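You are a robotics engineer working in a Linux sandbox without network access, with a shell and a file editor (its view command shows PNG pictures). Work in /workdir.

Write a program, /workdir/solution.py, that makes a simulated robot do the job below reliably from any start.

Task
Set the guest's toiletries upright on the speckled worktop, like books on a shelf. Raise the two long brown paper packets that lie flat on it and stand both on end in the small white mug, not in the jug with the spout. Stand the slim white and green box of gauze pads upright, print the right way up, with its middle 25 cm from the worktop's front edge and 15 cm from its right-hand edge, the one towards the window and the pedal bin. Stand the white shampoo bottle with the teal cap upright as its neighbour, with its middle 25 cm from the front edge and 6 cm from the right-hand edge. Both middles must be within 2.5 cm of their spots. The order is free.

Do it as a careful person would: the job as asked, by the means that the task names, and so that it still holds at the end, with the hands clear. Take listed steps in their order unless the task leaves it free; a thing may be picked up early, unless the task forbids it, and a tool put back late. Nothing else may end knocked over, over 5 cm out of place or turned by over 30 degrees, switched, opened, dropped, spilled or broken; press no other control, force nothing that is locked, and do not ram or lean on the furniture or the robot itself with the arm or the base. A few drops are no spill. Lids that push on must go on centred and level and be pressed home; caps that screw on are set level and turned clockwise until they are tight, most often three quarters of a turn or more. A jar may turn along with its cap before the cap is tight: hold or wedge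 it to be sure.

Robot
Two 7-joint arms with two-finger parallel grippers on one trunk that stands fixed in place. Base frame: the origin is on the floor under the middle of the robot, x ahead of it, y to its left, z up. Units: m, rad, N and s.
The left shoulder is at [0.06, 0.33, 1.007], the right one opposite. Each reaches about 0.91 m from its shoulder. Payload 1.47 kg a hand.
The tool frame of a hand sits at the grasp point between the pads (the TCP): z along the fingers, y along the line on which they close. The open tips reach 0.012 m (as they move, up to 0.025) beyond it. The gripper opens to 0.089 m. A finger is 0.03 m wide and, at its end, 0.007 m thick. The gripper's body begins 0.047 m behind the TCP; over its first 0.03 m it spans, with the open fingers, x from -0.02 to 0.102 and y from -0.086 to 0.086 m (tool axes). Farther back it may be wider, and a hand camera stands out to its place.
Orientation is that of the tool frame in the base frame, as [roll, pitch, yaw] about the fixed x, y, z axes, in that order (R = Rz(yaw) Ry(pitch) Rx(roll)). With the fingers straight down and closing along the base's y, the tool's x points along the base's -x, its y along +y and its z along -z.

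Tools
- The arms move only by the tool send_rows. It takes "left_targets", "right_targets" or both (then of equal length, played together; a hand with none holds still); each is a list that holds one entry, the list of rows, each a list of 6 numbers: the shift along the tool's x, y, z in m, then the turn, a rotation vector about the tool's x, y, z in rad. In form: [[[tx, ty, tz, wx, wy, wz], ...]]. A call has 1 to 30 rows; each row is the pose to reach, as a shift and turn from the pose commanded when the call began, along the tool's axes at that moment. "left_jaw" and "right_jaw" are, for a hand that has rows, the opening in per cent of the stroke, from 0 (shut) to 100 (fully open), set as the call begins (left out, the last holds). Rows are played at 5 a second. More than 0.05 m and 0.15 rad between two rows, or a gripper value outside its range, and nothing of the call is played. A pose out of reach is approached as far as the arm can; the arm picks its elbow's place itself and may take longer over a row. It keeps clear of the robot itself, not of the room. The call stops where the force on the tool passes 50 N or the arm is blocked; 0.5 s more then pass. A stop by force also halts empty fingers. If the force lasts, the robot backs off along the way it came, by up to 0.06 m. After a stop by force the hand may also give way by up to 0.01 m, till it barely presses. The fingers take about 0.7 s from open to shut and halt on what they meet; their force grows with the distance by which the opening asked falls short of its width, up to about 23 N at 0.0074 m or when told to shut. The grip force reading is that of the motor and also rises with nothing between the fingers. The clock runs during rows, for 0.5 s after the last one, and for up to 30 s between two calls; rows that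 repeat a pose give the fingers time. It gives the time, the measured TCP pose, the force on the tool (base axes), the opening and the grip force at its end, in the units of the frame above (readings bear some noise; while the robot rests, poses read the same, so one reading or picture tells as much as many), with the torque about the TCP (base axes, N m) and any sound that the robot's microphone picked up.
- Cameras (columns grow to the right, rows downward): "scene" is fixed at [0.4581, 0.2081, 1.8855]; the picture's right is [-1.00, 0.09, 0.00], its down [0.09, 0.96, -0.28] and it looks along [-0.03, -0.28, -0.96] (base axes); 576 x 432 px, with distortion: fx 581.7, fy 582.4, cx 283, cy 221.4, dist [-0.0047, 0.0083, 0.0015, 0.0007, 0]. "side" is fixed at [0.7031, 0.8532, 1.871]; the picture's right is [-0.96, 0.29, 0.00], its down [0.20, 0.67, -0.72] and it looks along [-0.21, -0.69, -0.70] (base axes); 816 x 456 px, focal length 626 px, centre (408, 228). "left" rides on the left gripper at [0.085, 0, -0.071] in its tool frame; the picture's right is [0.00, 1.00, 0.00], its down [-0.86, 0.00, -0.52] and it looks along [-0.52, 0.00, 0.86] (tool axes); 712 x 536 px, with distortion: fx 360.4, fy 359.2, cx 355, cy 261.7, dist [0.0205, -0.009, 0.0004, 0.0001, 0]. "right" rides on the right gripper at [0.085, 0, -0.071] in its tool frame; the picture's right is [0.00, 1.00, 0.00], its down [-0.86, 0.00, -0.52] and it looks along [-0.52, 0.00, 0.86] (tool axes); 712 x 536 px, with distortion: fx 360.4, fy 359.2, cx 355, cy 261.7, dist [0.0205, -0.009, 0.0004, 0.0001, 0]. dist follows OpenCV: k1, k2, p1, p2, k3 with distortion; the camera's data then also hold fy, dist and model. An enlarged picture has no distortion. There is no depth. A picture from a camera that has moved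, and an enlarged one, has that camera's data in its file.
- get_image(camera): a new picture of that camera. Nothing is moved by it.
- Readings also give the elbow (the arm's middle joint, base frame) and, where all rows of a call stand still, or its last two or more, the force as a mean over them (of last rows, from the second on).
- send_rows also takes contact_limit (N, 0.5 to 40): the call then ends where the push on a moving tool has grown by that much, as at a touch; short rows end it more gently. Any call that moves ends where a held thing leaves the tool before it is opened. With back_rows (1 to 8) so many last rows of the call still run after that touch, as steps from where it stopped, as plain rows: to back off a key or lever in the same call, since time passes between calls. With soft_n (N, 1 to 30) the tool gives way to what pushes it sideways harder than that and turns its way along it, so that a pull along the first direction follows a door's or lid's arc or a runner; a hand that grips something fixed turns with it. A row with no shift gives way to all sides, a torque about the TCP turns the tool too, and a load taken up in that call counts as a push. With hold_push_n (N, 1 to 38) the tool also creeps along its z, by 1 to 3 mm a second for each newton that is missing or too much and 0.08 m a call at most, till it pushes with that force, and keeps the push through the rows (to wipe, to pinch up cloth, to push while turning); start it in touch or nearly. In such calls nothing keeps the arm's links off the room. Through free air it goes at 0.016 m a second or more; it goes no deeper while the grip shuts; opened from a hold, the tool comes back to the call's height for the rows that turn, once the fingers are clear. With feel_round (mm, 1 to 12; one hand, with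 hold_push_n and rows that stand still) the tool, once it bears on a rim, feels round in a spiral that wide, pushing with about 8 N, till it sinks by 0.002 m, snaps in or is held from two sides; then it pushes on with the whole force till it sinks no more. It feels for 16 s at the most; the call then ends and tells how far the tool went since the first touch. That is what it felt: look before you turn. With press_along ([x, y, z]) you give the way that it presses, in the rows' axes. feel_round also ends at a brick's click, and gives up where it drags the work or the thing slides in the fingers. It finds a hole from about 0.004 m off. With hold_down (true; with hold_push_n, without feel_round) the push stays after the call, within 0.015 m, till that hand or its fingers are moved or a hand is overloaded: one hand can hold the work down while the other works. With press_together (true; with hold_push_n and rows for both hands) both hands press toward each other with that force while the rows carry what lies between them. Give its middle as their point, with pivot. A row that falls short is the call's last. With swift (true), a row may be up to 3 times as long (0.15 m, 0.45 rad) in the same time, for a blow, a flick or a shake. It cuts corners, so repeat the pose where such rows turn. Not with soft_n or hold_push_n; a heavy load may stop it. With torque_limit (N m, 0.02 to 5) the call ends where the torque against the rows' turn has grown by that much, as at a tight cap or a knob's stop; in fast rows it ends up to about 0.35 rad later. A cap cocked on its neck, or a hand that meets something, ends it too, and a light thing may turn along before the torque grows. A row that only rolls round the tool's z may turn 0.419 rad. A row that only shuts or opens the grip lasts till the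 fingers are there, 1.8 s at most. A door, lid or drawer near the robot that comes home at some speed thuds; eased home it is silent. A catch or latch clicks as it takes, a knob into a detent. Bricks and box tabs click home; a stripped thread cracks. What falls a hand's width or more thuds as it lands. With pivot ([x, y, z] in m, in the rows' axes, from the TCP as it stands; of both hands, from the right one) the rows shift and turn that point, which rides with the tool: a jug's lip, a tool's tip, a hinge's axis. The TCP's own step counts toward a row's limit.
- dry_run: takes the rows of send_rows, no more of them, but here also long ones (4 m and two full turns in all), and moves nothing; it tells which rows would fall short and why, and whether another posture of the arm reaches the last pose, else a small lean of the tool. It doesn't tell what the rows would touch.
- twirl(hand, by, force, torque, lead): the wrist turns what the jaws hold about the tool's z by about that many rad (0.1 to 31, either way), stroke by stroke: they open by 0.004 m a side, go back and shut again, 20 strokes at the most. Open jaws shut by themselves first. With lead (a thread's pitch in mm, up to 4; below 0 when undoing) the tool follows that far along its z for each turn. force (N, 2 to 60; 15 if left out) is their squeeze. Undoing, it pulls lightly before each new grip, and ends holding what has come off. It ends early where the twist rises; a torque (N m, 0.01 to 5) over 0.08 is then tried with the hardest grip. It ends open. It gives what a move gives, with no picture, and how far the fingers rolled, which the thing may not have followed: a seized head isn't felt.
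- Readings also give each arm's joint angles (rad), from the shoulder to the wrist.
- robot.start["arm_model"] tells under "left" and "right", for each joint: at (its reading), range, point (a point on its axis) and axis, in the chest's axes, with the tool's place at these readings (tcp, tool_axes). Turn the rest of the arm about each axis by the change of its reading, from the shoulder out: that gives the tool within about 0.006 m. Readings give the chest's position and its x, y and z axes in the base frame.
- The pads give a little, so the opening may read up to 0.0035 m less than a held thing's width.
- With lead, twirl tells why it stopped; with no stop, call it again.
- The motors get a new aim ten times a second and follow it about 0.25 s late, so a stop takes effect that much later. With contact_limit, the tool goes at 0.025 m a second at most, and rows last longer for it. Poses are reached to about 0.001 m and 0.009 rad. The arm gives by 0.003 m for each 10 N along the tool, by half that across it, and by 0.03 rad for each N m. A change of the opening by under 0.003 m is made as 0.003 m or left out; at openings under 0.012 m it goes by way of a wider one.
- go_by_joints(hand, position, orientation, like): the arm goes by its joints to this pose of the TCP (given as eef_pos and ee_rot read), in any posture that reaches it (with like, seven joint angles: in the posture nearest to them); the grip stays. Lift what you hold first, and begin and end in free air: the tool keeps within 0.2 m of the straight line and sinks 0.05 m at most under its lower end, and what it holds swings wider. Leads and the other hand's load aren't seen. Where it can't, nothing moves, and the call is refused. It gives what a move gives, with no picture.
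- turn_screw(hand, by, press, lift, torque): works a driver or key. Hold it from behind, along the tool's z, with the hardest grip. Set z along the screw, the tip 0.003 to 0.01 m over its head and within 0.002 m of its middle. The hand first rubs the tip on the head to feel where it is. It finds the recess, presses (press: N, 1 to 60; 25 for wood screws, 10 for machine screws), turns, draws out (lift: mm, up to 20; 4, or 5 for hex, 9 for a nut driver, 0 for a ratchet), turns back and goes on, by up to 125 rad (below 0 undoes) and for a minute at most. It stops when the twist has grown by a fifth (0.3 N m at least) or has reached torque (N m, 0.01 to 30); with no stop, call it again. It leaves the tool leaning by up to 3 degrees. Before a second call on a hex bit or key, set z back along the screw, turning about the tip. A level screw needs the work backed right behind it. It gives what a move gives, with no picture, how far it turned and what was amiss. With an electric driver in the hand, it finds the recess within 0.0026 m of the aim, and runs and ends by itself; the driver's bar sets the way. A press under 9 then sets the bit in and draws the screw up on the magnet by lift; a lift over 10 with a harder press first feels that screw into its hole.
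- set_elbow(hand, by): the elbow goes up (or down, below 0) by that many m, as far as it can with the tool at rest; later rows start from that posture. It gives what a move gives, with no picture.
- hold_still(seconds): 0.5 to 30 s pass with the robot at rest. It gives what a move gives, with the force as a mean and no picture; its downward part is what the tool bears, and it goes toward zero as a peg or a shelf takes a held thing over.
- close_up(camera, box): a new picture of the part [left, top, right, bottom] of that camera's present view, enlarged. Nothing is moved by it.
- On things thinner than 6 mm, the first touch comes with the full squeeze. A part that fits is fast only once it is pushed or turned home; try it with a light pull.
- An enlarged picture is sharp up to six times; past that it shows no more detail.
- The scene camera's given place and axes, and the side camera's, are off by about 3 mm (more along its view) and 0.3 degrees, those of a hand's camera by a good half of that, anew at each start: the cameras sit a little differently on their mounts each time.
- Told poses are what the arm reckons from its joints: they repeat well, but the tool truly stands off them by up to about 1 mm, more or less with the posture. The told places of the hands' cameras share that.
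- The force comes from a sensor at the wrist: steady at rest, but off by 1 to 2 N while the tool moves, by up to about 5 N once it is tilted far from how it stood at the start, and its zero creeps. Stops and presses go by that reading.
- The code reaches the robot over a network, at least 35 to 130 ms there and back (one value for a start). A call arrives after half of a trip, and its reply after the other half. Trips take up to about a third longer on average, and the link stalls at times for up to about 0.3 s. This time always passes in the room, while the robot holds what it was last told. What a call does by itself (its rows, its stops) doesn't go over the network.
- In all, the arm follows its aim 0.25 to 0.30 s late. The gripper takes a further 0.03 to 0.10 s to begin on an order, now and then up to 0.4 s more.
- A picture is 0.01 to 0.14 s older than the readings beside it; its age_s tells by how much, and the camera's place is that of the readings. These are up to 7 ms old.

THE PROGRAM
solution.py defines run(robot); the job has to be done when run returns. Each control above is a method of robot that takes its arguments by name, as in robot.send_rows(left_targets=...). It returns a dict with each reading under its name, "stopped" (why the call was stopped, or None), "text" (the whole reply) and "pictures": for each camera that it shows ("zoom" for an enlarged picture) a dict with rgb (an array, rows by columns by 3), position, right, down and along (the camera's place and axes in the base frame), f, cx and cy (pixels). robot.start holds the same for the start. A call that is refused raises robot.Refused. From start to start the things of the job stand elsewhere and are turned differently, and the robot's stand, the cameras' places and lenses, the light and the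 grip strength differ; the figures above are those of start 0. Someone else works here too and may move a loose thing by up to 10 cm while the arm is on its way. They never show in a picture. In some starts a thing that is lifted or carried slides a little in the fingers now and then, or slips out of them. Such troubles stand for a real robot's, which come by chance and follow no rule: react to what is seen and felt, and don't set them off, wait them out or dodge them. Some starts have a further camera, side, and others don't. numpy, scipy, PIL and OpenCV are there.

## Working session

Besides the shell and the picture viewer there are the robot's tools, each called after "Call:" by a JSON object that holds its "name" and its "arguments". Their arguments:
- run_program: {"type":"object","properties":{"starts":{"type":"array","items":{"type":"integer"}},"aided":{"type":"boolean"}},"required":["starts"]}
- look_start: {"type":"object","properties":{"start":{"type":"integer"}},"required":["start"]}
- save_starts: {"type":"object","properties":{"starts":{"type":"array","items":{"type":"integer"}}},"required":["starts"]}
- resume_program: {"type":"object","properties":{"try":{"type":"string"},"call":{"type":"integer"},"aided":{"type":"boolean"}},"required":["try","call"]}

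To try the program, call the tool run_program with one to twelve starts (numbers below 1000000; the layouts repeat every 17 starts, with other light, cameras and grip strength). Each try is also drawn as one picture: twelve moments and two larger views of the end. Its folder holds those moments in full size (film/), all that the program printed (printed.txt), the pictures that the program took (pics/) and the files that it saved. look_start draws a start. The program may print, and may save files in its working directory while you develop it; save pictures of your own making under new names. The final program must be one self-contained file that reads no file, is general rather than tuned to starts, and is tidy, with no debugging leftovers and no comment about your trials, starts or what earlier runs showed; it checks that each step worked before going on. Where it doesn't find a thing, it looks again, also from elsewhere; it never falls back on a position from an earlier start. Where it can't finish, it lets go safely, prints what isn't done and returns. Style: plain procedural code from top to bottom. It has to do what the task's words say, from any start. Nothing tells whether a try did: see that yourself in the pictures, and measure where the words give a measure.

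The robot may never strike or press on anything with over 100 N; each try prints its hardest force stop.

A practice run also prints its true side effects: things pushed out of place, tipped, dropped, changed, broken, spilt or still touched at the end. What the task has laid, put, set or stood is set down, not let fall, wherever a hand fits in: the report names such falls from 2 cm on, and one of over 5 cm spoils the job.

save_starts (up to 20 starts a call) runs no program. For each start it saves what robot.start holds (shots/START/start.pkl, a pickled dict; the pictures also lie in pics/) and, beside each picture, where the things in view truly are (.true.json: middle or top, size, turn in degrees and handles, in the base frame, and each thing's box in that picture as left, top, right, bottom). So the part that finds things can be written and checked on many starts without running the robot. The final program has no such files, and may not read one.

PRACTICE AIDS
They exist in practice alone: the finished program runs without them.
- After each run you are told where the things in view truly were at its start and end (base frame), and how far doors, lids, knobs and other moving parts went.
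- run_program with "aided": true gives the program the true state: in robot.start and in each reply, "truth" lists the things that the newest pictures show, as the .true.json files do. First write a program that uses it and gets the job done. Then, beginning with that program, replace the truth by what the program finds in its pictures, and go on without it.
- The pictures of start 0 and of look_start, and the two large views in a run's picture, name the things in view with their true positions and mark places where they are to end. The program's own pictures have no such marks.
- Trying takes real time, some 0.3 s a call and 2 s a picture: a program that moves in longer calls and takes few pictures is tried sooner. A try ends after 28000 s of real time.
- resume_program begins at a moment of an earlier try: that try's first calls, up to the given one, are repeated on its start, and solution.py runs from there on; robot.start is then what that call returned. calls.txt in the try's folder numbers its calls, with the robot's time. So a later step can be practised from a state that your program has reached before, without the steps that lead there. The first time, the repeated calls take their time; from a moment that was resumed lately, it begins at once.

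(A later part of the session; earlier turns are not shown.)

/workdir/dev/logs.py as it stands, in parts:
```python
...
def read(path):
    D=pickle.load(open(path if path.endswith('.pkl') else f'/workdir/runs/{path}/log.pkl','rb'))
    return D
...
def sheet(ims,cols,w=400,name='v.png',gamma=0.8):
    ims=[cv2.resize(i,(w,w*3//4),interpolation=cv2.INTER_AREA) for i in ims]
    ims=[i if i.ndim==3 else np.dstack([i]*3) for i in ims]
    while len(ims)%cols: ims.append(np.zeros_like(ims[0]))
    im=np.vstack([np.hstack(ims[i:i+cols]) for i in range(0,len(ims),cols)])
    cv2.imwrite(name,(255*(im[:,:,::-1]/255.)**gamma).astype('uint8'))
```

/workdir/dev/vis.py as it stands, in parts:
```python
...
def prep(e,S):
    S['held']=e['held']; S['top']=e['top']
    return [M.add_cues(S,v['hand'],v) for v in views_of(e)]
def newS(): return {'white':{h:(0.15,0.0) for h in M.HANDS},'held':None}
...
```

```bash
cd /workdir; cat src/p3_plan.py
```

```text
# ---------------------------------------------------------------- planning

# By kind and whether it stands: tilts of the gripper from upright (degrees; above 0 the camera is on its upper
# side), places of the grip along the thing, and how far the TCP stays short of its axis. The best come first.
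GRIPS = {
    ("packet", False): ((45, 35, 25, -35, -20, 10, 0), (0.025, 0.04, 0.055), (0,)),
    ("box", True): ((0, 20, -20, 40), (0.028,), (0, 0.012)),
    ("box", False): ((45, 35, 25, -25), (0.01, 0.025), (0,)),
    ("bottle", True): ((60, -45, 70, -55, 50), (0.02, 0.028), (0.013,)),
    ("bottle", False): ((45, 55, 35, -25), (-0.01, 0.01), (0,)),
}
PLAY = {"packet": 0.013, "box": 0.016, "bottle": 0.02}  # between each open finger and the thing
FREE_HEIGHT = 0.24                                       # over the worktop, above all that stands on it
HALF_TURNS = [pose((0, 0, 0), np.diag(signs)) for signs in ((1, 1, 1), (-1, -1, 1), (1, -1, -1), (-1, 1, -1))]


def other_hand(hand):
    return HANDS[1 - HANDS.index(hand)]


def solids_of(S, names):
    return [(S["things"][name], solid) for name in names for solid in SOLIDS[kind_of(name)]]


def worktop(S):
    return [(S["top"], solid) for solid in FURNITURE]


def obstacles(S, *but):
    """All that must not be touched, bar the worktop itself and the things named."""
    return ([(S["top"], solid) for solid in KEEP_OUT] + [(np.eye(4), solid) for solid in STAND]
            + solids_of(S, [name for name in S["things"] if name not in but]))


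def arm_gap(S, hand, trail, solids):
    """Least distance of an arm, along a trail of joint angles, to the solids and to the robot itself."""
    arm, other, palm = S["arm"][hand], robot_spheres(S, other_hand(hand)), hand_spheres(STROKE)[::2]
    centres, moving, upper = arm_centres(arm, trail), arm["link"] > 0, arm["link"] < 4
    palms = apply(tool_at(arm, trail), palm[:, :3])
    whole, radii = np.concatenate([centres, palms], 1), np.r_[arm["radii"], palm[:, 3]]
    to_other = (cdist(whole.reshape(-1, 3), other[:, :3]) - other[:, 3]).min(1).reshape(len(trail), -1) - radii
    to_own = (np.linalg.norm(palms[:, :, None] - centres[:, None, upper], axis=-1) - arm["radii"][upper]).min(2)
    return min(gaps(centres[:, moving], arm["radii"][moving], solids).min(), to_other.min() - 0.02,
               (to_own - palm[:, 3]).min())


def arm_trail(S, hand, joints, path, *held):
    """The joint angles along a path, or None if the arm cannot follow it or comes too near to something."""
    trail = follow(S["arm"][hand], joints, path)
    if trail is None or arm_gap(S, hand, trail[::-2], obstacles(S, *held) + worktop(S)) < 0.02:
        return None
    return trail


def free_gap(S, hand, corners):
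    """Least distance of arm and hand to the room and to the space over the worktop, on a way by the joints."""
    trail = np.concatenate([np.linspace(a, b, int(np.abs(b - a).max() / 0.08) + 2)
                            for a, b in zip(corners, corners[1:])])
    solids = obstacles(S, *S["things"]) + [(S["top"], (-0.01, 0.55, -0.01, 1.0, -0.8, FREE_HEIGHT - 0.03, 0))]
    return min(arm_gap(S, hand, trail, solids),
               gap_along(tool_at(S["arm"][hand], trail), hand_spheres(STROKE)[::2], solids))


def route(S, hand, goal):
    """Joint angles to pass on a clear way from the present posture to another, or None."""
    begin, dice = joints_of(S, hand), np.random.default_rng(0)
    wanted = min(0.035, max(free_gap(S, hand, [goal, goal]), 0.02) - 0.002, free_gap(S, hand, [begin, begin]) - 0.002)
    if free_gap(S, hand, [begin, goal]) > wanted:
        return [goal]
    for spread in np.linspace(0.1, 0.6, 60):
        via = np.clip((begin + goal) / 2 + spread * dice.normal(size=7), *S["arm"][hand]["limits"].T)
        if free_gap(S, hand, [via, via]) > wanted and free_gap(S, hand, [begin, via, goal]) > wanted:
            return [via, goal]
    return None


def strain(S, hand, tool):
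    """A rough cost of a tool pose: low where the hand points away from the shoulder at an easy distance."""
    reach = tool[..., :3, 3] - 0.2 * tool[..., :3, 2] - S["arm"][hand]["points"][0]
    away = np.sum(unit(reach[..., :2]) * tool[..., :2, 2], -1)
    distance = np.linalg.norm(reach, axis=-1)
    return 0.3 * np.maximum(0.3 - away, 0) + np.maximum(-away, 0) + 8 * np.maximum(np.abs(distance - 0.45) - 0.1, 0)


def grasps(S, name):
    """Ways to take a thing as it rests, each with its cost, the thing's pose, the TCP's pose on it and the width."""
    kind = kind_of(name)
    for T in [S["things"][name] @ flip for flip in HALF_TURNS[:4 if kind == "packet" else 1]]:
        stands = abs(T[2, 2]) > 0.7
        if (kind, stands) not in GRIPS or (T[2, 2] < -0.7) or (kind == "packet" and T[2, 1] > 0.7):
            continue
        across = 0 if abs(T[2, 1]) > 0.7 else 1
        width = SIZE[kind][across]
        tilts, offsets, shorts = GRIPS[kind, stands]
        for sign, tilt, offset, short in itertools.product((1, -1), tilts, offsets, shorts):
            closing, angle = sign * T[:3, across], np.radians(tilt)
            down = unit(closing * closing[2] - Z)
            forward = down * np.cos(angle) + np.cross(closing, down) * np.sin(angle)
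            if forward @ T[:3, 2] > 0.01:
                continue
            point = T[:3, 3] + offset * T[:3, 2]
            lowest = point[2] + tip_reach(width) * forward[2] - 0.015 * abs(np.sin(angle)) - 0.02 * abs(closing[2])
            back = max(short, (lowest - S["top"][2, 3] - 0.001) / forward[2])
            tool = pose(point - back * forward, axes(forward, np.cross(closing, forward)))
            cost = 0.15 * tilts.index(tilt) + 0.25 * offsets.index(offset) + 0.15 * shorts.index(short)
            yield {"cost": cost, "thing": T, "on": np.linalg.inv(T) @ tool, "width": width, "stands": stands}


def open_width(name, grasp):
    return min(grasp["width"] + 2 * PLAY[kind_of(name)], STROKE)


def way_out(S, tool, backwards):
    """Three poses: one above all things, one just clear of the thing at the tool, and the tool's own."""
    near = shifted(tool, -0.07 * tool[:3, 2] if backwards else 0.06 * Z)
    palm = hand_spheres(STROKE)
    lowest = (apply(near, palm[:, :3])[:, 2] - palm[:, 3]).min()
    return [shifted(near, max(S["top"][2, 3] + FREE_HEIGHT - lowest, 0.01) * Z), near, tool]


def hand_fits(S, name, thing, path, opening, margin):
    """Whether the open hand keeps clear on a path to or from a thing, which only the fingers may come close to."""
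    own = [(thing, solid) for solid in SOLIDS[kind_of(name)]]
    return (gap_along(path, hand_spheres(opening), obstacles(S, name)) > margin
            and gap_along(path, palm_spheres(opening), own) > 0.002
            and gap_along(path[[0, -1]], palm_spheres(opening), worktop(S)) > 0.006)


def in_mug(S, name):
    """Whether a packet stands on end with its foot on the mug's floor."""
    if name not in S["things"] or "mug" not in S["things"]:
        return False
    T, half = S["things"][name], SIZE["packet"][2] / 2
    foot = local(S["things"]["mug"], T[:3, 3] - half * np.sign(T[2, 2]) * T[:3, 2])
    return abs(T[2, 2]) > 0.8 and np.hypot(*foot[:2]) < MUG_BORE and foot[2] < -0.015


def spot_of(S, name):
    return apply(S["top"], [(*SPOTS[name], SIZE[name][2] / 2)])[0]


def is_done(S, name):
    if name in PACKETS or name not in S["things"]:
        return in_mug(S, name)
    return S["things"][name][2, 2] > 0.99 and np.linalg.norm(S["things"][name][:3, 3] - spot_of(S, name)) < 0.018


def final_places(S, name):
    """Poses in which a thing is where it belongs, each with a cost."""
    if name in SPOTS:
        shifts = [np.zeros(3)] + list(0.013 * heading(np.arange(6) * np.pi / 3))
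        return [(40 * np.linalg.norm(shift) + 1.5 * abs(np.sin(yaw)),
                 pose(spot_of(S, name) + shift, S["top"][:3, :3] @ turn(yaw * Z)))
                for shift in shifts for yaw in np.arange(12) * np.pi / 6]
    if "mug" not in S["things"]:
        return []
    floor = S["things"]["mug"][:3, 3] + (MUG_FLOOR - SIZE["mug"][2] / 2) * Z
    inside = [S["things"][other] for other in PACKETS if other != name and in_mug(S, other)]
    first = np.arctan2(inside[0][1, 0], inside[0][0, 0]) if inside else 0
    feet = ((-0.018, -7), (0.019, 6), (-0.021, -3), (-0.02, 8), (0, 10)) if inside else ((0.019, 6),)
    places = []
    for yaw, (rank, (foot, lean)) in itertools.product(first + np.arange(24) * np.pi / 12, enumerate(feet)):
        facing = turn(yaw * Z)
        leaning = facing @ turn(-np.radians(lean) * X)
        places.append((0.5 * max(rank - 1, 0) + 0.4 * (1 - facing[0, 1]),
                       pose(floor + foot * facing[:, 1] + SIZE["packet"][2] / 2 * leaning[:, 2], leaning)))
    return places


def spare_places(S, name):
    """Poses in which a thing is out of the way of all others and of their spots, each with a cost."""
    spots = [(pose(spot_of(S, other)), SOLIDS[other][0]) for other in SPOTS if other != name]
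    solids, rest = obstacles(S, name) + spots, turn(-np.pi / 2 * X) if name in PACKETS else np.eye(3)
    places = []
    for u, v, yaw in grid(np.arange(0.06, 0.39, 0.04), np.arange(0.06, 0.44, 0.04), np.arange(8) * np.pi / 4):
        T = S["top"] @ pose((u, v, half_height(name, pose(Z, rest))), turn(yaw * Z) @ rest)
        room = gap_along(T, thing_spheres(name), solids)
        if room > 0.02 and local(S["top"], apply(T, thing_spheres(name)[:, :3]))[:, :2].min() > 0.03:
            places.append((-30 * min(room, 0.1), T))
    return sorted(places, key=lambda place: place[0])[:80]


def over(name, place):
    """How far above its place a thing is brought before it is lowered."""
    return 0.115 if name in PACKETS and place[2, 2] > 0.7 else 0.03


def place_fits(S, name, place, margin):
    """Whether a thing can be lowered into a place."""
    path = pose(place[:3, 3] + np.linspace(0, over(name, place), 6)[:, None] * Z, place[:3, :3])
    if name in PACKETS and place[2, 2] > 0.7:
        return gap_along(path, thing_spheres(name), obstacles(S, name, "mug")) > (margin - 0.007) / 2
    return gap_along(path, thing_spheres(name), obstacles(S, name)) > margin


def carry_paths(S, name, thing, place, on, long_way):
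    """Paths of the TCP that bring a held thing over a place, the lowest and straightest first."""
    floor = S["top"][2, 3]
    above = shifted(place, over(name, place) * Z)
    sideways = unit(np.cross(Z, place[:3, 3] - thing[:3, 3]))
    for lift, bow in itertools.product((0.03, 0.08, 0.14, 0.24), (0, 0.07, -0.07, 0.14, -0.14)):
        begin, end = (at_height(T, max(T[2, 3], floor + lift + half_height(name, T))) @ on for T in (thing, above))
        across = line(begin, end, long_way=long_way)
        across[:, :3, 3] += bow * np.sin(np.linspace(0, np.pi, len(across) + 1)[1:, None]) * sideways
        yield np.concatenate([line(thing @ on, begin), across, line(end, above @ on)])


def carry_fits(S, name, path, on, width, margin):
    """Whether the hand and what it holds keep clear on a path, and the thing stays over the worktop."""
    things, body, solids = path @ np.linalg.inv(on), thing_spheres(name), obstacles(S, name)
    over_top = local(S["top"], things[:, :3, 3])[:, :2]
    if np.any(over_top < np.minimum(over_top[0] - 0.005, 0.05)):
        return False
    for poses, spheres, near in ((things, body, worktop(S)), (things, body, solids), (path, hand_spheres(width), solids)):
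        room = gaps(apply(poses, spheres[:, :3]), spheres[:, 3], near).min(1)
        travel = np.linalg.norm(path[:, :3, 3] - path[0, :3, 3], axis=1)
        if np.any(room < np.minimum(margin + 0.005, room[0] - 0.003 + 0.2 * travel)):
            return False
    return True


def plan_put(S, hand, name, grasp, thing, joints, place, margin):
    """The path that carries a held thing over a place, if the arm can also set it down there and withdraw."""
    down = way_out(S, place @ grasp["on"], True)
    for long_way in (False, True):
        spin = apart(thing, place)[1]
        if long_way and spin < 1.5:
            break
        for path in carry_paths(S, name, thing, place, grasp["on"], long_way):
            if carry_fits(S, name, path, grasp["on"], grasp["width"], margin):
                whole = np.concatenate([path, through([path[-1]] + down[::-1])])
                if arm_trail(S, hand, joints, whole, name) is not None:
                    return path
                break
    return None


def release_fits(S, name, grasp, place, margin):
    """Whether the hand has room to lower a thing into a place, open and withdraw."""
    tool = place @ grasp["on"]
    lowering = through([shifted(tool, over(name, place) * Z), tool])
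    return (gap_along(lowering, hand_spheres(grasp["width"]), obstacles(S, name)) > margin / 2
            and hand_fits(S, name, place, through(way_out(S, tool, True), 0.015), open_width(name, grasp), margin / 2))


def put_costs(S, hand, grasp, thing, places):
    poses = np.array([place for _, place in places])
    spin = Rotation.from_matrix(thing[:3, :3].T @ poses[:, :3, :3]).magnitude()
    return np.array([cost for cost, _ in places]) + 0.15 * spin + strain(S, hand, poses @ grasp["on"])


def plan_move(S, name, places, margin):
    """The cheapest way found to bring a thing to one of the places, or None."""
    places = [(cost, place) for cost, place in places if place_fits(S, name, place, margin)]
    options = []
    for grasp in grasps(S, name) if places else ():
        corners = way_out(S, grasp["thing"] @ grasp["on"], grasp["stands"])
        if hand_fits(S, name, grasp["thing"], through(corners, 0.015), open_width(name, grasp), margin):
            options += [(grasp["cost"] + strain(S, hand, corners[-1])
                         + put_costs(S, hand, grasp, grasp["thing"], places).min(), hand, grasp, corners)
                        for hand in HANDS]
    for _, hand, grasp, corners in sorted(options, key=lambda option: option[0])[:40]:
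        for hover in postures(S["arm"][hand], corners[0]):
            trail = arm_trail(S, hand, hover, through(corners))
            if trail is None or free_gap(S, hand, [hover, hover]) < 0.02:
                continue
            put = choose_place(S, hand, name, grasp, grasp["thing"], trail[-1], places, margin, 3)
            way = put and route(S, hand, hover)
            if way:
                return {"name": name, "hand": hand, "grasp": grasp, "route": way, "place": put[0], "spare": False}
    return None


def choose_place(S, hand, name, grasp, thing, joints, places, margin, tries):
    """The cheapest of the places that a held thing can be brought to and the path to it, or None."""
    ranked = (places[i][1] for i in np.argsort(put_costs(S, hand, grasp, thing, places)))
    for place in itertools.islice((T for T in ranked if release_fits(S, name, grasp, T, margin)), tries):
        path = plan_put(S, hand, name, grasp, thing, joints, place, margin)
        if path is not None:
            return place, path
    return None


def next_move(S):
    """The next move towards the end, if need be one that only takes a thing out of the way, or None."""
    waiting = [name for name in TO_DO if name in S["things"] and not is_done(S, name)]
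    waiting.sort(key=lambda name: S["failures"][name])
    places = {name: final_places(S, name) for name in waiting}
    for margin, name in itertools.product((0.012, 0.004), waiting):
        plan = plan_move(S, name, places[name], margin)
        if plan:
            return plan
    for margin, spare in itertools.product((0.012, 0.004), TO_DO):
        if spare in S["things"] and not in_mug(S, spare):
            cleared = {**S, "things": {name: T for name, T in S["things"].items() if name != spare}}
            if any(plan_move(cleared, name, places[name], margin) for name in waiting if name != spare):
                plan = plan_move(S, spare, spare_places(S, spare), margin)
                if plan:
                    return {**plan, "spare": True}
    return None


# By hand: where its camera stands and what it looks at (worktop frame), and the heading of the picture's top.
# The first is the hand's post, from which it watches while the other works.
VIEWPOINTS = {
    "left": [((0.03, 0.7, 0.55), (0.2, 0.2, 0), -70), ((0.12, 0.4, 0.55), (0.2, 0.33, 0), 0),
             ((0.25, 0.45, 0.5), (0.2, 0.25, 0), -60), ((-0.02, 0.3, 0.48), (0.2, 0.3, 0), 0)],
    "right": [((0.08, -0.13, 0.5), (0.2, 0.24, 0), 55), ((0.13, 0.05, 0.52), (0.19, 0.15, 0), 0),
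              ((0.25, 0.0, 0.48), (0.2, 0.2, 0), 45), ((0.05, 0.12, 0.46), (0.2, 0.15, 0), 0)],
}


def viewpoint_postures(S, hand, index):
    """Postures for a viewpoint, the roomiest and nearest first. The target shows above the open fingers."""
    eye, target, top = VIEWPOINTS[hand][index]
    rotation = axes(np.subtract(target, eye), heading(np.radians(top))) @ turn(np.radians(18) * Y)
    tool = S["top"] @ pose(eye - rotation @ CAMERA_PLACE, rotation)
    return sorted(postures(S["arm"][hand], tool),
                  key=lambda joints: abs(joints[2]) - 30 * min(free_gap(S, hand, [joints, joints]), 0.06))
```

```bash
cd /workdir; cat src/p4_act.py; cat dev/hook.py dev/oracle.py dev/logs.py dev/vis.py dev/build.py dev/v1.py
```

```text
# ---------------------------------------------------------------- moving

def send(S, hand, path, **options):
    """Take the TCP through the poses of a path. Returns why it stopped short, or None."""
    for first in range(0, len(path), 28):
        steps = np.linalg.inv(tool_of(S, hand)) @ path[first:first + 28]
        rows = np.c_[steps[:, :3, 3], Rotation.from_matrix(steps[:, :3, :3]).as_rotvec()]
        S["now"] = S["robot"].send_rows(**{hand + "_targets": [rows.tolist()]}, **options)
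        if S["now"]["stopped"]:
            return S["now"]["stopped"]
    return None


def set_jaws(S, hand, opening):
    S["now"] = S["robot"].send_rows(**{hand + "_targets": [[[0.0] * 6] * 4],
                                       hand + "_jaw": float(min(100 * opening / STROKE, 100))})


def go(S, hand, corners):
    """Take an arm through a list of postures, in legs short enough to keep to the planned way."""
    for corner in corners:
        begin = joints_of(S, hand)
        legs = int(np.abs((corner - begin) * (1, 1, 1, 1, 0.7, 1, 0.3)).max() / 0.9) + 1
        for joints in np.linspace(begin, corner, legs + 1)[1:]:
            tool = tool_at(S["arm"][hand], joints)
            try:
                S["now"] = S["robot"].go_by_joints(
                    hand=hand, position=tool[:3, 3].tolist(), like=joints.tolist(),
                    orientation=Rotation.from_matrix(tool[:3, :3]).as_euler("xyz").tolist())
            except S["robot"].Refused:
                return False
            if S["now"]["stopped"]:
                return False
    return True


def go_to_viewpoint(S, hand, index):
    for joints in viewpoint_postures(S, hand, index):
        way = route(S, hand, joints)
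        if way and go(S, hand, way):
            return True
    return False


def withdraw(S, hand, backwards):
    """Take the empty hand up above all things, by the freer of two ways."""
    ways = [through(way_out(S, tool_of(S, hand), back)[::-1], 0.015) for back in (backwards, not backwards)]
    palm = hand_spheres(S["now"][hand + "_opening"])
    merits = [min(gap_along(way[2:], palm, obstacles(S)), 0) - (arm_trail(S, hand, joints_of(S, hand), way) is None)
              for way in ways]
    send(S, hand, ways[int(merits[1] > merits[0] + 0.004)])
    set_jaws(S, hand, STROKE)


def lower(S, hand, goal):
    """Go to a pose, slowly at the end, and stop at a touch. Returns whether there was one."""
    tool = tool_of(S, hand)
    last = shifted(goal, unit(tool[:3, 3] - goal[:3, 3]) * min(0.012, apart(tool, goal)[0] / 2))
    return bool(send(S, hand, np.concatenate([line(tool, last, 0.006), line(last, goal, 0.002)]), contact_limit=3))


# ---------------------------------------------------------------- the job

SQUEEZE = {"packet": 0.0053, "box": 0.0047, "bottle": 0.012}  # how far the jaws are set under a thing's width


def watch(S):
    """Look with both cameras from where they stand, and follow what has moved."""
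    update_things(S, [take_view(S, hand) for hand in HANDS], False)


def survey(S, thorough):
    """Look the worktop over from several sides and end with both hands at their posts. True if all is found."""
    views = []
    for indices in ((1, 0), (3, 2, 0)):
        for hand, index in itertools.product(HANDS, indices):
            if go_to_viewpoint(S, hand, index) and (index or len(indices) == 2):
                views.append(take_view(S, hand))
        S["top found"] = S["top found"] or find_worktop(S, views)
        if S["top found"]:
            update_things(S, views, True)
        complete = S["top found"] and len(S["things"]) == len(THINGS)
        if complete and not thorough:
            break
    return complete


def holds(S, hand, name, width):
    return -SQUEEZE[kind_of(name)] + 0.0015 < S["now"][hand + "_opening"] - width < 0.006


def take(S, plan):
    """Bring the hand to a thing in stages, with a look before each, and grip it. True if it is held."""
    name, hand, grasp = plan["name"], plan["hand"], plan["grasp"]
    S["things"][name] = grasp["thing"]
    opening = open_width(name, grasp)
    set_jaws(S, hand, opening)
    for stage in (1, 2, 3):
        watch(S)
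        if name not in S["things"]:
            return False
        corners = way_out(S, S["things"][name] @ grasp["on"], grasp["stands"])
        distance, angle = apart(tool_of(S, hand), corners[stage - 1])
        if distance > (0.04, 0.02, 0.008)[stage - 1] or angle > (0.4, 0.2, 0.12)[stage - 1]:
            return False
        if stage == 3:
            break
        path = through([tool_of(S, hand)] + corners[1:], 0.015)
        if (not hand_fits(S, name, S["things"][name], path, opening, 0.001)
                or arm_trail(S, hand, joints_of(S, hand), path) is None):
            return False
        if send(S, hand, line(tool_of(S, hand), corners[1], 0.015)):
            return False
        if stage == 2 and lower(S, hand, corners[2]) and apart(tool_of(S, hand), corners[2])[0] > 0.003:
            return False
    set_jaws(S, hand, grasp["width"] - SQUEEZE[kind_of(name)])
    return holds(S, hand, name, grasp["width"])


def set_down(S, hand, name, tool):
    """Lower a held thing till it bears. True if that is about where it should."""
    touched = lower(S, hand, shifted(tool, -0.004 * Z)) or lower(S, hand, shifted(tool, -0.014 * Z))
    return not touched or tool_of(S, hand)[2, 3] - tool[2, 3] < (0.025 if name in PACKETS else 0.009)


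def put(S, plan):
    """Carry a held thing to its place, watching it in the fingers and the place itself, and set it down there."""
    name, hand, grasp = plan["name"], plan["hand"], dict(plan["grasp"])
    S["held"] = (name, hand)
    send(S, hand, line(tool_of(S, hand), shifted(tool_of(S, hand), 0.03 * Z), 0.008))
    for attempt in range(9):
        if not holds(S, hand, name, grasp["width"]):
            return
        S["things"][name] = tool_of(S, hand) @ np.linalg.inv(grasp["on"])
        watch(S)
        thing = S["things"][name]
        grasp["on"] = np.linalg.inv(thing) @ tool_of(S, hand)
        found = None
        for spare, margin in itertools.product((False, True)[plan["spare"] or attempt > 5:], (0.012, 0.004, 0)):
            places = spare_places(S, name) if spare else final_places(S, name)
            places = [(cost, T) for cost, T in places if place_fits(S, name, T, margin)]
            found = places and choose_place(S, hand, name, grasp, thing, joints_of(S, hand), places, margin, 12)
            if found:
                break
        if not found:
            break
        place, path = found
        distance, angle = apart(tool_of(S, hand), path[-1])
        if send(S, hand, path) or distance > 0.02 or angle > 0.15:
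            continue
        if set_down(S, hand, name, place @ grasp["on"]):
            S["things"][name] = tool_of(S, hand) @ np.linalg.inv(grasp["on"])
            return
        send(S, hand, line(tool_of(S, hand), path[-1], 0.01))
    thing = tool_of(S, hand) @ np.linalg.inv(grasp["on"])
    set_down(S, hand, name, at_height(thing, S["top"][2, 3] + half_height(name, thing)) @ grasp["on"])


def carry_out(S, plan):
    name, hand, grasp = plan["name"], plan["hand"], plan["grasp"]
    if not go(S, hand, plan["route"]):
        return
    taken = take(S, plan)
    if taken:
        put(S, plan)
    S["held"] = None
    set_jaws(S, hand, open_width(name, grasp))
    withdraw(S, hand, taken or grasp["stands"])


def run(robot):
    S = {"robot": robot, "now": robot.start, "arm": {hand: make_arm(robot.start, hand) for hand in HANDS},
         "top": pose((0.31, -WORKTOP_WIDTH / 2, WORKTOP_HEIGHT)), "top found": False, "things": {}, "held": None,
         "failures": dict.fromkeys(TO_DO, 0)}
    stuck = 0
    for moves_left in range(14, -1, -1):
        survey(S, stuck > 0)
        if all(is_done(S, name) for name in TO_DO) or not moves_left:
            break
        plan = next_move(S) if S["top found"] else None
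        stuck = 0 if plan else stuck + 1
        if stuck > 2:
            break
        if plan:
            S["failures"][plan["name"]] += 1
            carry_out(S, plan)
    left = [name for name in TO_DO if not is_done(S, name)]
    print("Not done: " + ", ".join(left) if left else "Both packets stand in the mug, box and bottle on their spots.")
# ---- development hook
import pickle as _pk, time as _tm
np.set_printoptions(precision=3, suppress=True, linewidth=200)
_LOG = []; _TR = {}; _LINES = []; _D = {}
_NAMES = {'comb packet': 'packet 1', 'dental kit packet': 'packet 2', 'mug': 'mug', 'box of gauze pads': 'box', 'shampoo bottle': 'bottle', 'white jug': 'jug'}
def _say(*a): _LINES.append(' '.join(str(x) for x in a))
class _Spy:
    def __init__(self, r): self.r = r; self.start = r.start; self.Refused = r.Refused; self.n = 0; self.note(r.start)
    def note(self, out):
        for t in out.get('truth') or []: _TR[t['name']] = t
        _D['truth'] = out.get('truth')
    def __getattr__(self, k):
        def f(**kw):
            self.n += 1
            try: out = getattr(self.r, k)(**kw)
            except self.Refused as e:
                _say('  REFUSED', k, e); raise
            self.note(out)
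            if out.get('stopped'): _say('  stop', self.n, k, out['stopped'][:75], '|', [out[h + '_eef_pos'] for h in HANDS if h + '_targets' in kw or kw.get('hand') == h])
            if k == 'go_by_joints':
                e = np.abs(np.array(out[kw['hand'] + '_joint angles']) - kw['like']).max()
                if e > 0.06: _say('  joints off', kw['hand'], np.array(kw['like']), out[kw['hand'] + '_joint angles'])
            return out
        return f
_take_view = take_view
def take_view(S, hand):
    v = _take_view(S, hand); v['hand'] = hand; v['truth'] = _D['truth']; v['call'] = S['robot'].n
    return v
def _record(S, views, search):
    import copy
    e = {'views': [{k: (cv2.imencode('.png', x)[1] if k == 'rgb' else x) for k, x in v.items() if k in ('pose', 'f', 'centre', 'size', 'rgb', 'robot', 'hand', 'truth', 'call')} for v in views],
         'search': search, 'things': copy.deepcopy(S['things']), 'held': S['held'], 'top': S['top'].copy(), 'truth': copy.deepcopy(_TR),
         'now': {k: v for k, v in S['now'].items() if k not in ('pictures', 'text', 'truth', 'arm_model')}}
    _LOG.append(e); return e
def _true_pose(n, t):
    c = np.array(t['centre'], float); R = turn(np.radians(t['yaw']) * Z)
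    if n.startswith('packet'): R = R @ turn(-np.pi / 2 * X)
    if n == 'mug': c = c - 0.019 * R[:, 0]
    if n == 'jug': c = c - 0.016 * R[:, 0]
    if n == 'bottle': c = c + 0.005 * Z
    return pose(c, R)
_next_move = next_move
def next_move(S):
    t = _tm.process_time(); p = _next_move(S)
    if p:
        g = p['grasp']; a = g['thing'] @ g['on']; e = p['place'] @ g['on']
        az = lambda T: np.degrees(np.arctan2(T[1, 2], T[0, 2])); tl = lambda T: np.degrees(np.arccos(-T[2, 2])) * (1 if T[2, 0] >= 0 else -1)
        _say(f"PLAN call {S['robot'].n} {p['name']}:{p['hand']} az{az(a):.0f}/{tl(a):.0f}->{az(e):.0f}/{tl(e):.0f} spare={p['spare']} {_tm.process_time()-t:.0f}s")
    else: _say('PLAN none')
    _D.setdefault('plans', []).append((p['name'] + ('*' if p['spare'] else '')) if p else 'none')
    return p
_take = take
def take(S, plan):
    r = _take(S, plan); h = plan['hand']; _say(' take', r, S['now'][h + '_opening'], S['now'][h + '_grasp_force'], 'call', S['robot'].n)
    if not r: _D['plans'][-1] += '(x)'
    return r
_set_down = set_down
def set_down(S, hand, name, tool):
    r = _set_down(S, hand, name, tool); _say(' set_down', r, 'dz %.4f' % (tool_of(S, hand)[2, 3] - tool[2, 3]), 'F', S['now'][hand + '_wrist_force'], 'open', S['now'][hand + '_opening']); return r
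_holds = holds
def holds(S, hand, name, width):
    r = _holds(S, hand, name, width)
    if not r: _say(' not held', name, S['now'][hand + '_opening']); _D['plans'][-1] += '(lost)'
    return r
_run = run
def run(robot):
    spy = _Spy(robot); t = _tm.process_time()
    try: _run(spy)
    finally:
        _pk.dump({'log': _LOG, 'start': {k: v for k, v in robot.start.items() if k != 'pictures'}}, open('log.pkl', 'wb'))
        open('notes.txt', 'w').write('\n'.join(_LINES) + '\n')
        print(_D.get('plans'), 'cpu %.0f' % (_tm.process_time() - t), 'looks', len(_LOG))
def find_worktop(S, views):
    w = _TR['wash cupboard worktop']['top']; S['top'] = pose((w[0] - 0.273, w[1] - 0.23, 0.77)); return True
def update_things(S, views, search):
    e = _record(S, views, search)
    for k, n in _NAMES.items():
        if k not in _TR: continue
        t = _TR[k]; T = _true_pose(n, t); old = S['things'].get(n)
        if S['held'] and S['held'][0] == n:
            _say('  held', n, 'truth-est', np.array(t['centre']) - old[:3, 3], {a: b for a, b in t.items() if a in ('yaw', 'tilt')}); continue
        if t['tilt'] > 4:
            _say('  tilted', n, {a: b for a, b in t.items() if a not in ('box', 'name')})
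            if old is not None and n in PACKETS: S['things'][n] = pose(t['centre'], old[:3, :3])
            continue
        if old is not None:
            if n in PACKETS or n == 'box': T = min((T @ F for F in HALF_TURNS[:4 if n in PACKETS else 2]), key=lambda A: apart(A, old)[1])
            if n == 'bottle': T = min((T @ F for F in HALF_TURNS[:2]), key=lambda A: apart(A, old)[1])
            d = apart(T, old)
            if d[0] > 0.004: _say('  MOVED', n, T[:3, 3] - old[:3, 3], round(np.degrees(d[1])), 'call', S['robot'].n)
        S['things'][n] = T
    import copy; e['after'] = copy.deepcopy(S['things'])
from lib import *
def read(path):
    D=pickle.load(open(path if path.endswith('.pkl') else f'/workdir/runs/{path}/log.pkl','rb'))
    return D
def views_of(e):
    return [{**v,'rgb':cv2.imdecode(v['rgb'],cv2.IMREAD_COLOR)} for v in e['views']]
def sheet(ims,cols,w=400,name='v.png',gamma=0.8):
    ims=[cv2.resize(i,(w,w*3//4),interpolation=cv2.INTER_AREA) for i in ims]
    ims=[i if i.ndim==3 else np.dstack([i]*3) for i in ims]
    while len(ims)%cols: ims.append(np.zeros_like(ims[0]))
    im=np.vstack([np.hstack(ims[i:i+cols]) for i in range(0,len(ims),cols)])
    cv2.imwrite(name,(255*(im[:,:,::-1]/255.)**gamma).astype('uint8'))
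import build; M=build.module()
from logs import *
import glob,time,sys
np.set_printoptions(precision=3,suppress=True,linewidth=200)
def prep(e,S):
    S['held']=e['held']; S['top']=e['top']
    return [M.add_cues(S,v['hand'],v) for v in views_of(e)]
def newS(): return {'white':{h:(0.15,0.0) for h in M.HANDS},'held':None}
def draw(v,things,cover=None):
    im=v['rgb'].copy()
    for n,T in things.items():
        vv=M.covered([v],things,n)[0]; E,C=M.LOOKS[M.kind_of(n)]
        sf=np.linalg.inv(v['pose'])@T[None]; eye=M.local(T,v['pose'][:3,3])
        one=((eye-E[:,:3])*E[:,6:9]).sum(1)>0; oth=((eye-E[:,:3])*E[:,9:12]).sum(1)>0
        _,pt,px,_=M.visible(vv,sf,E[:,:3],((one^oth)|(one&(E[:,12]>0)))[None])
        for p in px: cv2.circle(im,tuple(np.rint(p).astype(int)),1,(255,0,0),-1)
    if cover: 
        c=M.cover(v,{}); im[(c<9)&(cv2.dilate(c,np.ones((3,3)))>=9)]=(255,255,0)
    return im
def err(n,A,B):
    k=M.kind_of(n); F=M.HALF_TURNS[:{'packet':4,'box':2,'bottle':2}.get(k,1)]
    return 1000*np.linalg.norm(A[:3,3]-B[:3,3]),np.degrees(min(M.apart(A@f,B)[1] for f in F))
import sys,os
W='/workdir/'
def text(parts): return ''.join(open(W+'src/'+p).read() for p in parts if os.path.exists(W+'src/'+p))
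PARTS=['p1_base.py','p2_vision.py','p3_plan.py','p4_act.py']
def module(parts=PARTS):
    import types
    open(W+'dev/_m.py','w').write(text(parts))
    sys.path.insert(0,W+'dev'); import _m; return _m
if __name__=='__main__':
    extra=''.join('\n\n'+open(W+'dev/'+a).read() for a in sys.argv[1:])
    open(W+'solution.py','w').write(text(PARTS)+extra)
from vis import *
L=read('008_start26')['log']; S=newS(); V=prep(L[0],S); ims=[]
for v in V[1:3]+prep(L[3],S)[:1]:
    c=M.cues_of(v,2)
    ims+=[draw(v,L[0]['after'],True),(np.clip(np.hypot(c[...,0],c[...,1]),0,1)*255).astype('uint8'),(np.clip(c[...,[2,4,3]],0,1)*255).astype('uint8')]
sheet(ims,3,530,gamma=1)
```

```bash
cd /workdir/dev; export OMP_NUM_THREADS=1 OPENBLAS_NUM_THREADS=1; cat lib.py | head -50; ls ../runs; cat > v2.py <<'E'
from vis import *
ims=[]
for r in ['007_start5','008_start20','008_start29']:
    L=read(r)['log']; S=newS(); V=prep(L[0],S)
    print(r,len(L),[(len(e['views']),e['search'],e['held'] and e['held'][0]) for e in L][:12])
    ims+=[v['rgb'] for v in V]
sheet(ims,4,440,gamma=1)
E
python v2.py
```

```text
import numpy as np, cv2, pickle, json, glob
def load(s):
    st=pickle.load(open(f'/workdir/shots/{s}/start.pkl','rb')); T={}
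    for f in glob.glob(f'/workdir/shots/{s}/pics/*.true.json'):
        for t in json.load(open(f))['things']: T[t['name']]=t
    return st,T
def project(p,P):
    P=np.asarray(P,float); d=P-np.asarray(p['position'])
    z=d@np.asarray(p['along']); x=d@np.asarray(p['right'])/z; y=d@np.asarray(p['down'])/z
    k=p.get('dist',None)
    if k is not None:
        r2=x*x+y*y; g=1+k[0]*r2+k[1]*r2*r2+k[4]*r2**3
        x,y=x*g+2*k[2]*x*y+k[3]*(r2+2*x*x), y*g+k[2]*(r2+2*y*y)+2*k[3]*x*y
    return np.stack([p['cx']+p['f']*x,p['cy']+p.get('fy',p['f'])*y],-1)
def ray(p,uv):
    uv=np.asarray(uv,float).reshape(-1,1,2)
    K=np.array([[p['f'],0,p['cx']],[0,p.get('fy',p['f']),p['cy']],[0,0,1]])
    n=cv2.undistortPoints(uv,K,np.asarray(p.get('dist',np.zeros(5)),float)).reshape(-1,2)
    return n[:,:1]*p['right']+n[:,1:]*p['down']+p['along']
def onplane(p,uv,z):
    r=ray(p,uv); return p['position']+r*((z-p['position'][2])/r[:,2:])
def ortho(p,z,x0,x1,y0,y1,res=0.001):
    xs=np.arange(x1,x0,-res); ys=np.arange(y1,y0,-res)
    X,Y=np.meshgrid(xs,ys,indexing='ij')
    uv=project(p,np.stack([X,Y,np.full_like(X,z)],-1)).astype(np.float32)
    return cv2.remap(p['rgb'],uv[...,0],uv[...,1],cv2.INTER_LINEAR)
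from scipy.spatial.transform import Rotation as Rot
def Rm(rpy): return Rot.from_euler('xyz',rpy).as_matrix()
def plane_view(p,o,u,v,u0,u1,v0,v1,res,grid=0.02,gamma=0.6):
    us=np.arange(u0,u1,res); vs=np.arange(v1,v0,-res)
    U,V=np.meshgrid(us,vs)
    P=np.asarray(o)+U[...,None]*np.asarray(u)+V[...,None]*np.asarray(v)
    uv=project(p,P).astype(np.float32)
    im=cv2.remap(p['rgb'],uv[...,0],uv[...,1],cv2.INTER_CUBIC)
    im=(255*(im/255.)**gamma).astype('uint8')[:,:,::-1].copy()
    if grid:
        ov=im.copy()
        for k in range(int(np.ceil(u0/grid)),int(u1/grid)+1):
            x=int((k*grid-u0)/res); cv2.line(ov,(x,0),(x,len(vs)),(0,0,255) if k==0 else (0,255,255),1); cv2.putText(im,str(round(k*grid*1000)),(x+1,10),0,0.33,(0,255,0),1)
        for k in range(int(np.ceil(v0/grid)),int(v1/grid)+1):
            y=int((v1-k*grid)/res); cv2.line(ov,(0,y),(len(us),y),(0,0,255) if k==0 else (0,255,255),1); cv2.putText(im,str(round(k*grid*1000)),(0,y-1),0,0.33,(0,255,0),1)
        im=cv2.addWeighted(im,0.8,ov,0.2,0)
    return im
002_start0
003_start0
004_start0
005_start10
006_start12
007_start0
007_start5
008_start18
008_start20
008_start21
008_start26
008_start27
008_start28
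008_start29
008_start31
009_start21
010_start21
011_start21
007_start5 25 [(4, True, None), (2, False, None), (2, False, None), (2, False, None), (2, False, 'box'), (2, False, 'box'), (4, True, None), (2, False, None), (2, False, None), (2, False, None), (2, False, 'bottle'), (2, False, 'bottle')]
008_start20 25 [(4, True, None), (2, False, None), (2, False, None), (2, False, None), (2, False, 'box'), (2, False, 'box'), (4, True, None), (2, False, None), (2, False, None), (2, False, None), (2, False, 'bottle'), (2, False, 'bottle')]
008_start29 25 [(4, True, None), (2, False, None), (2, False, None), (2, False, None), (2, False, 'box'), (2, False, 'box'), (4, True, None), (2, False, None), (2, False, None), (2, False, None), (2, False, 'bottle'), (2, False, 'bottle')]
```

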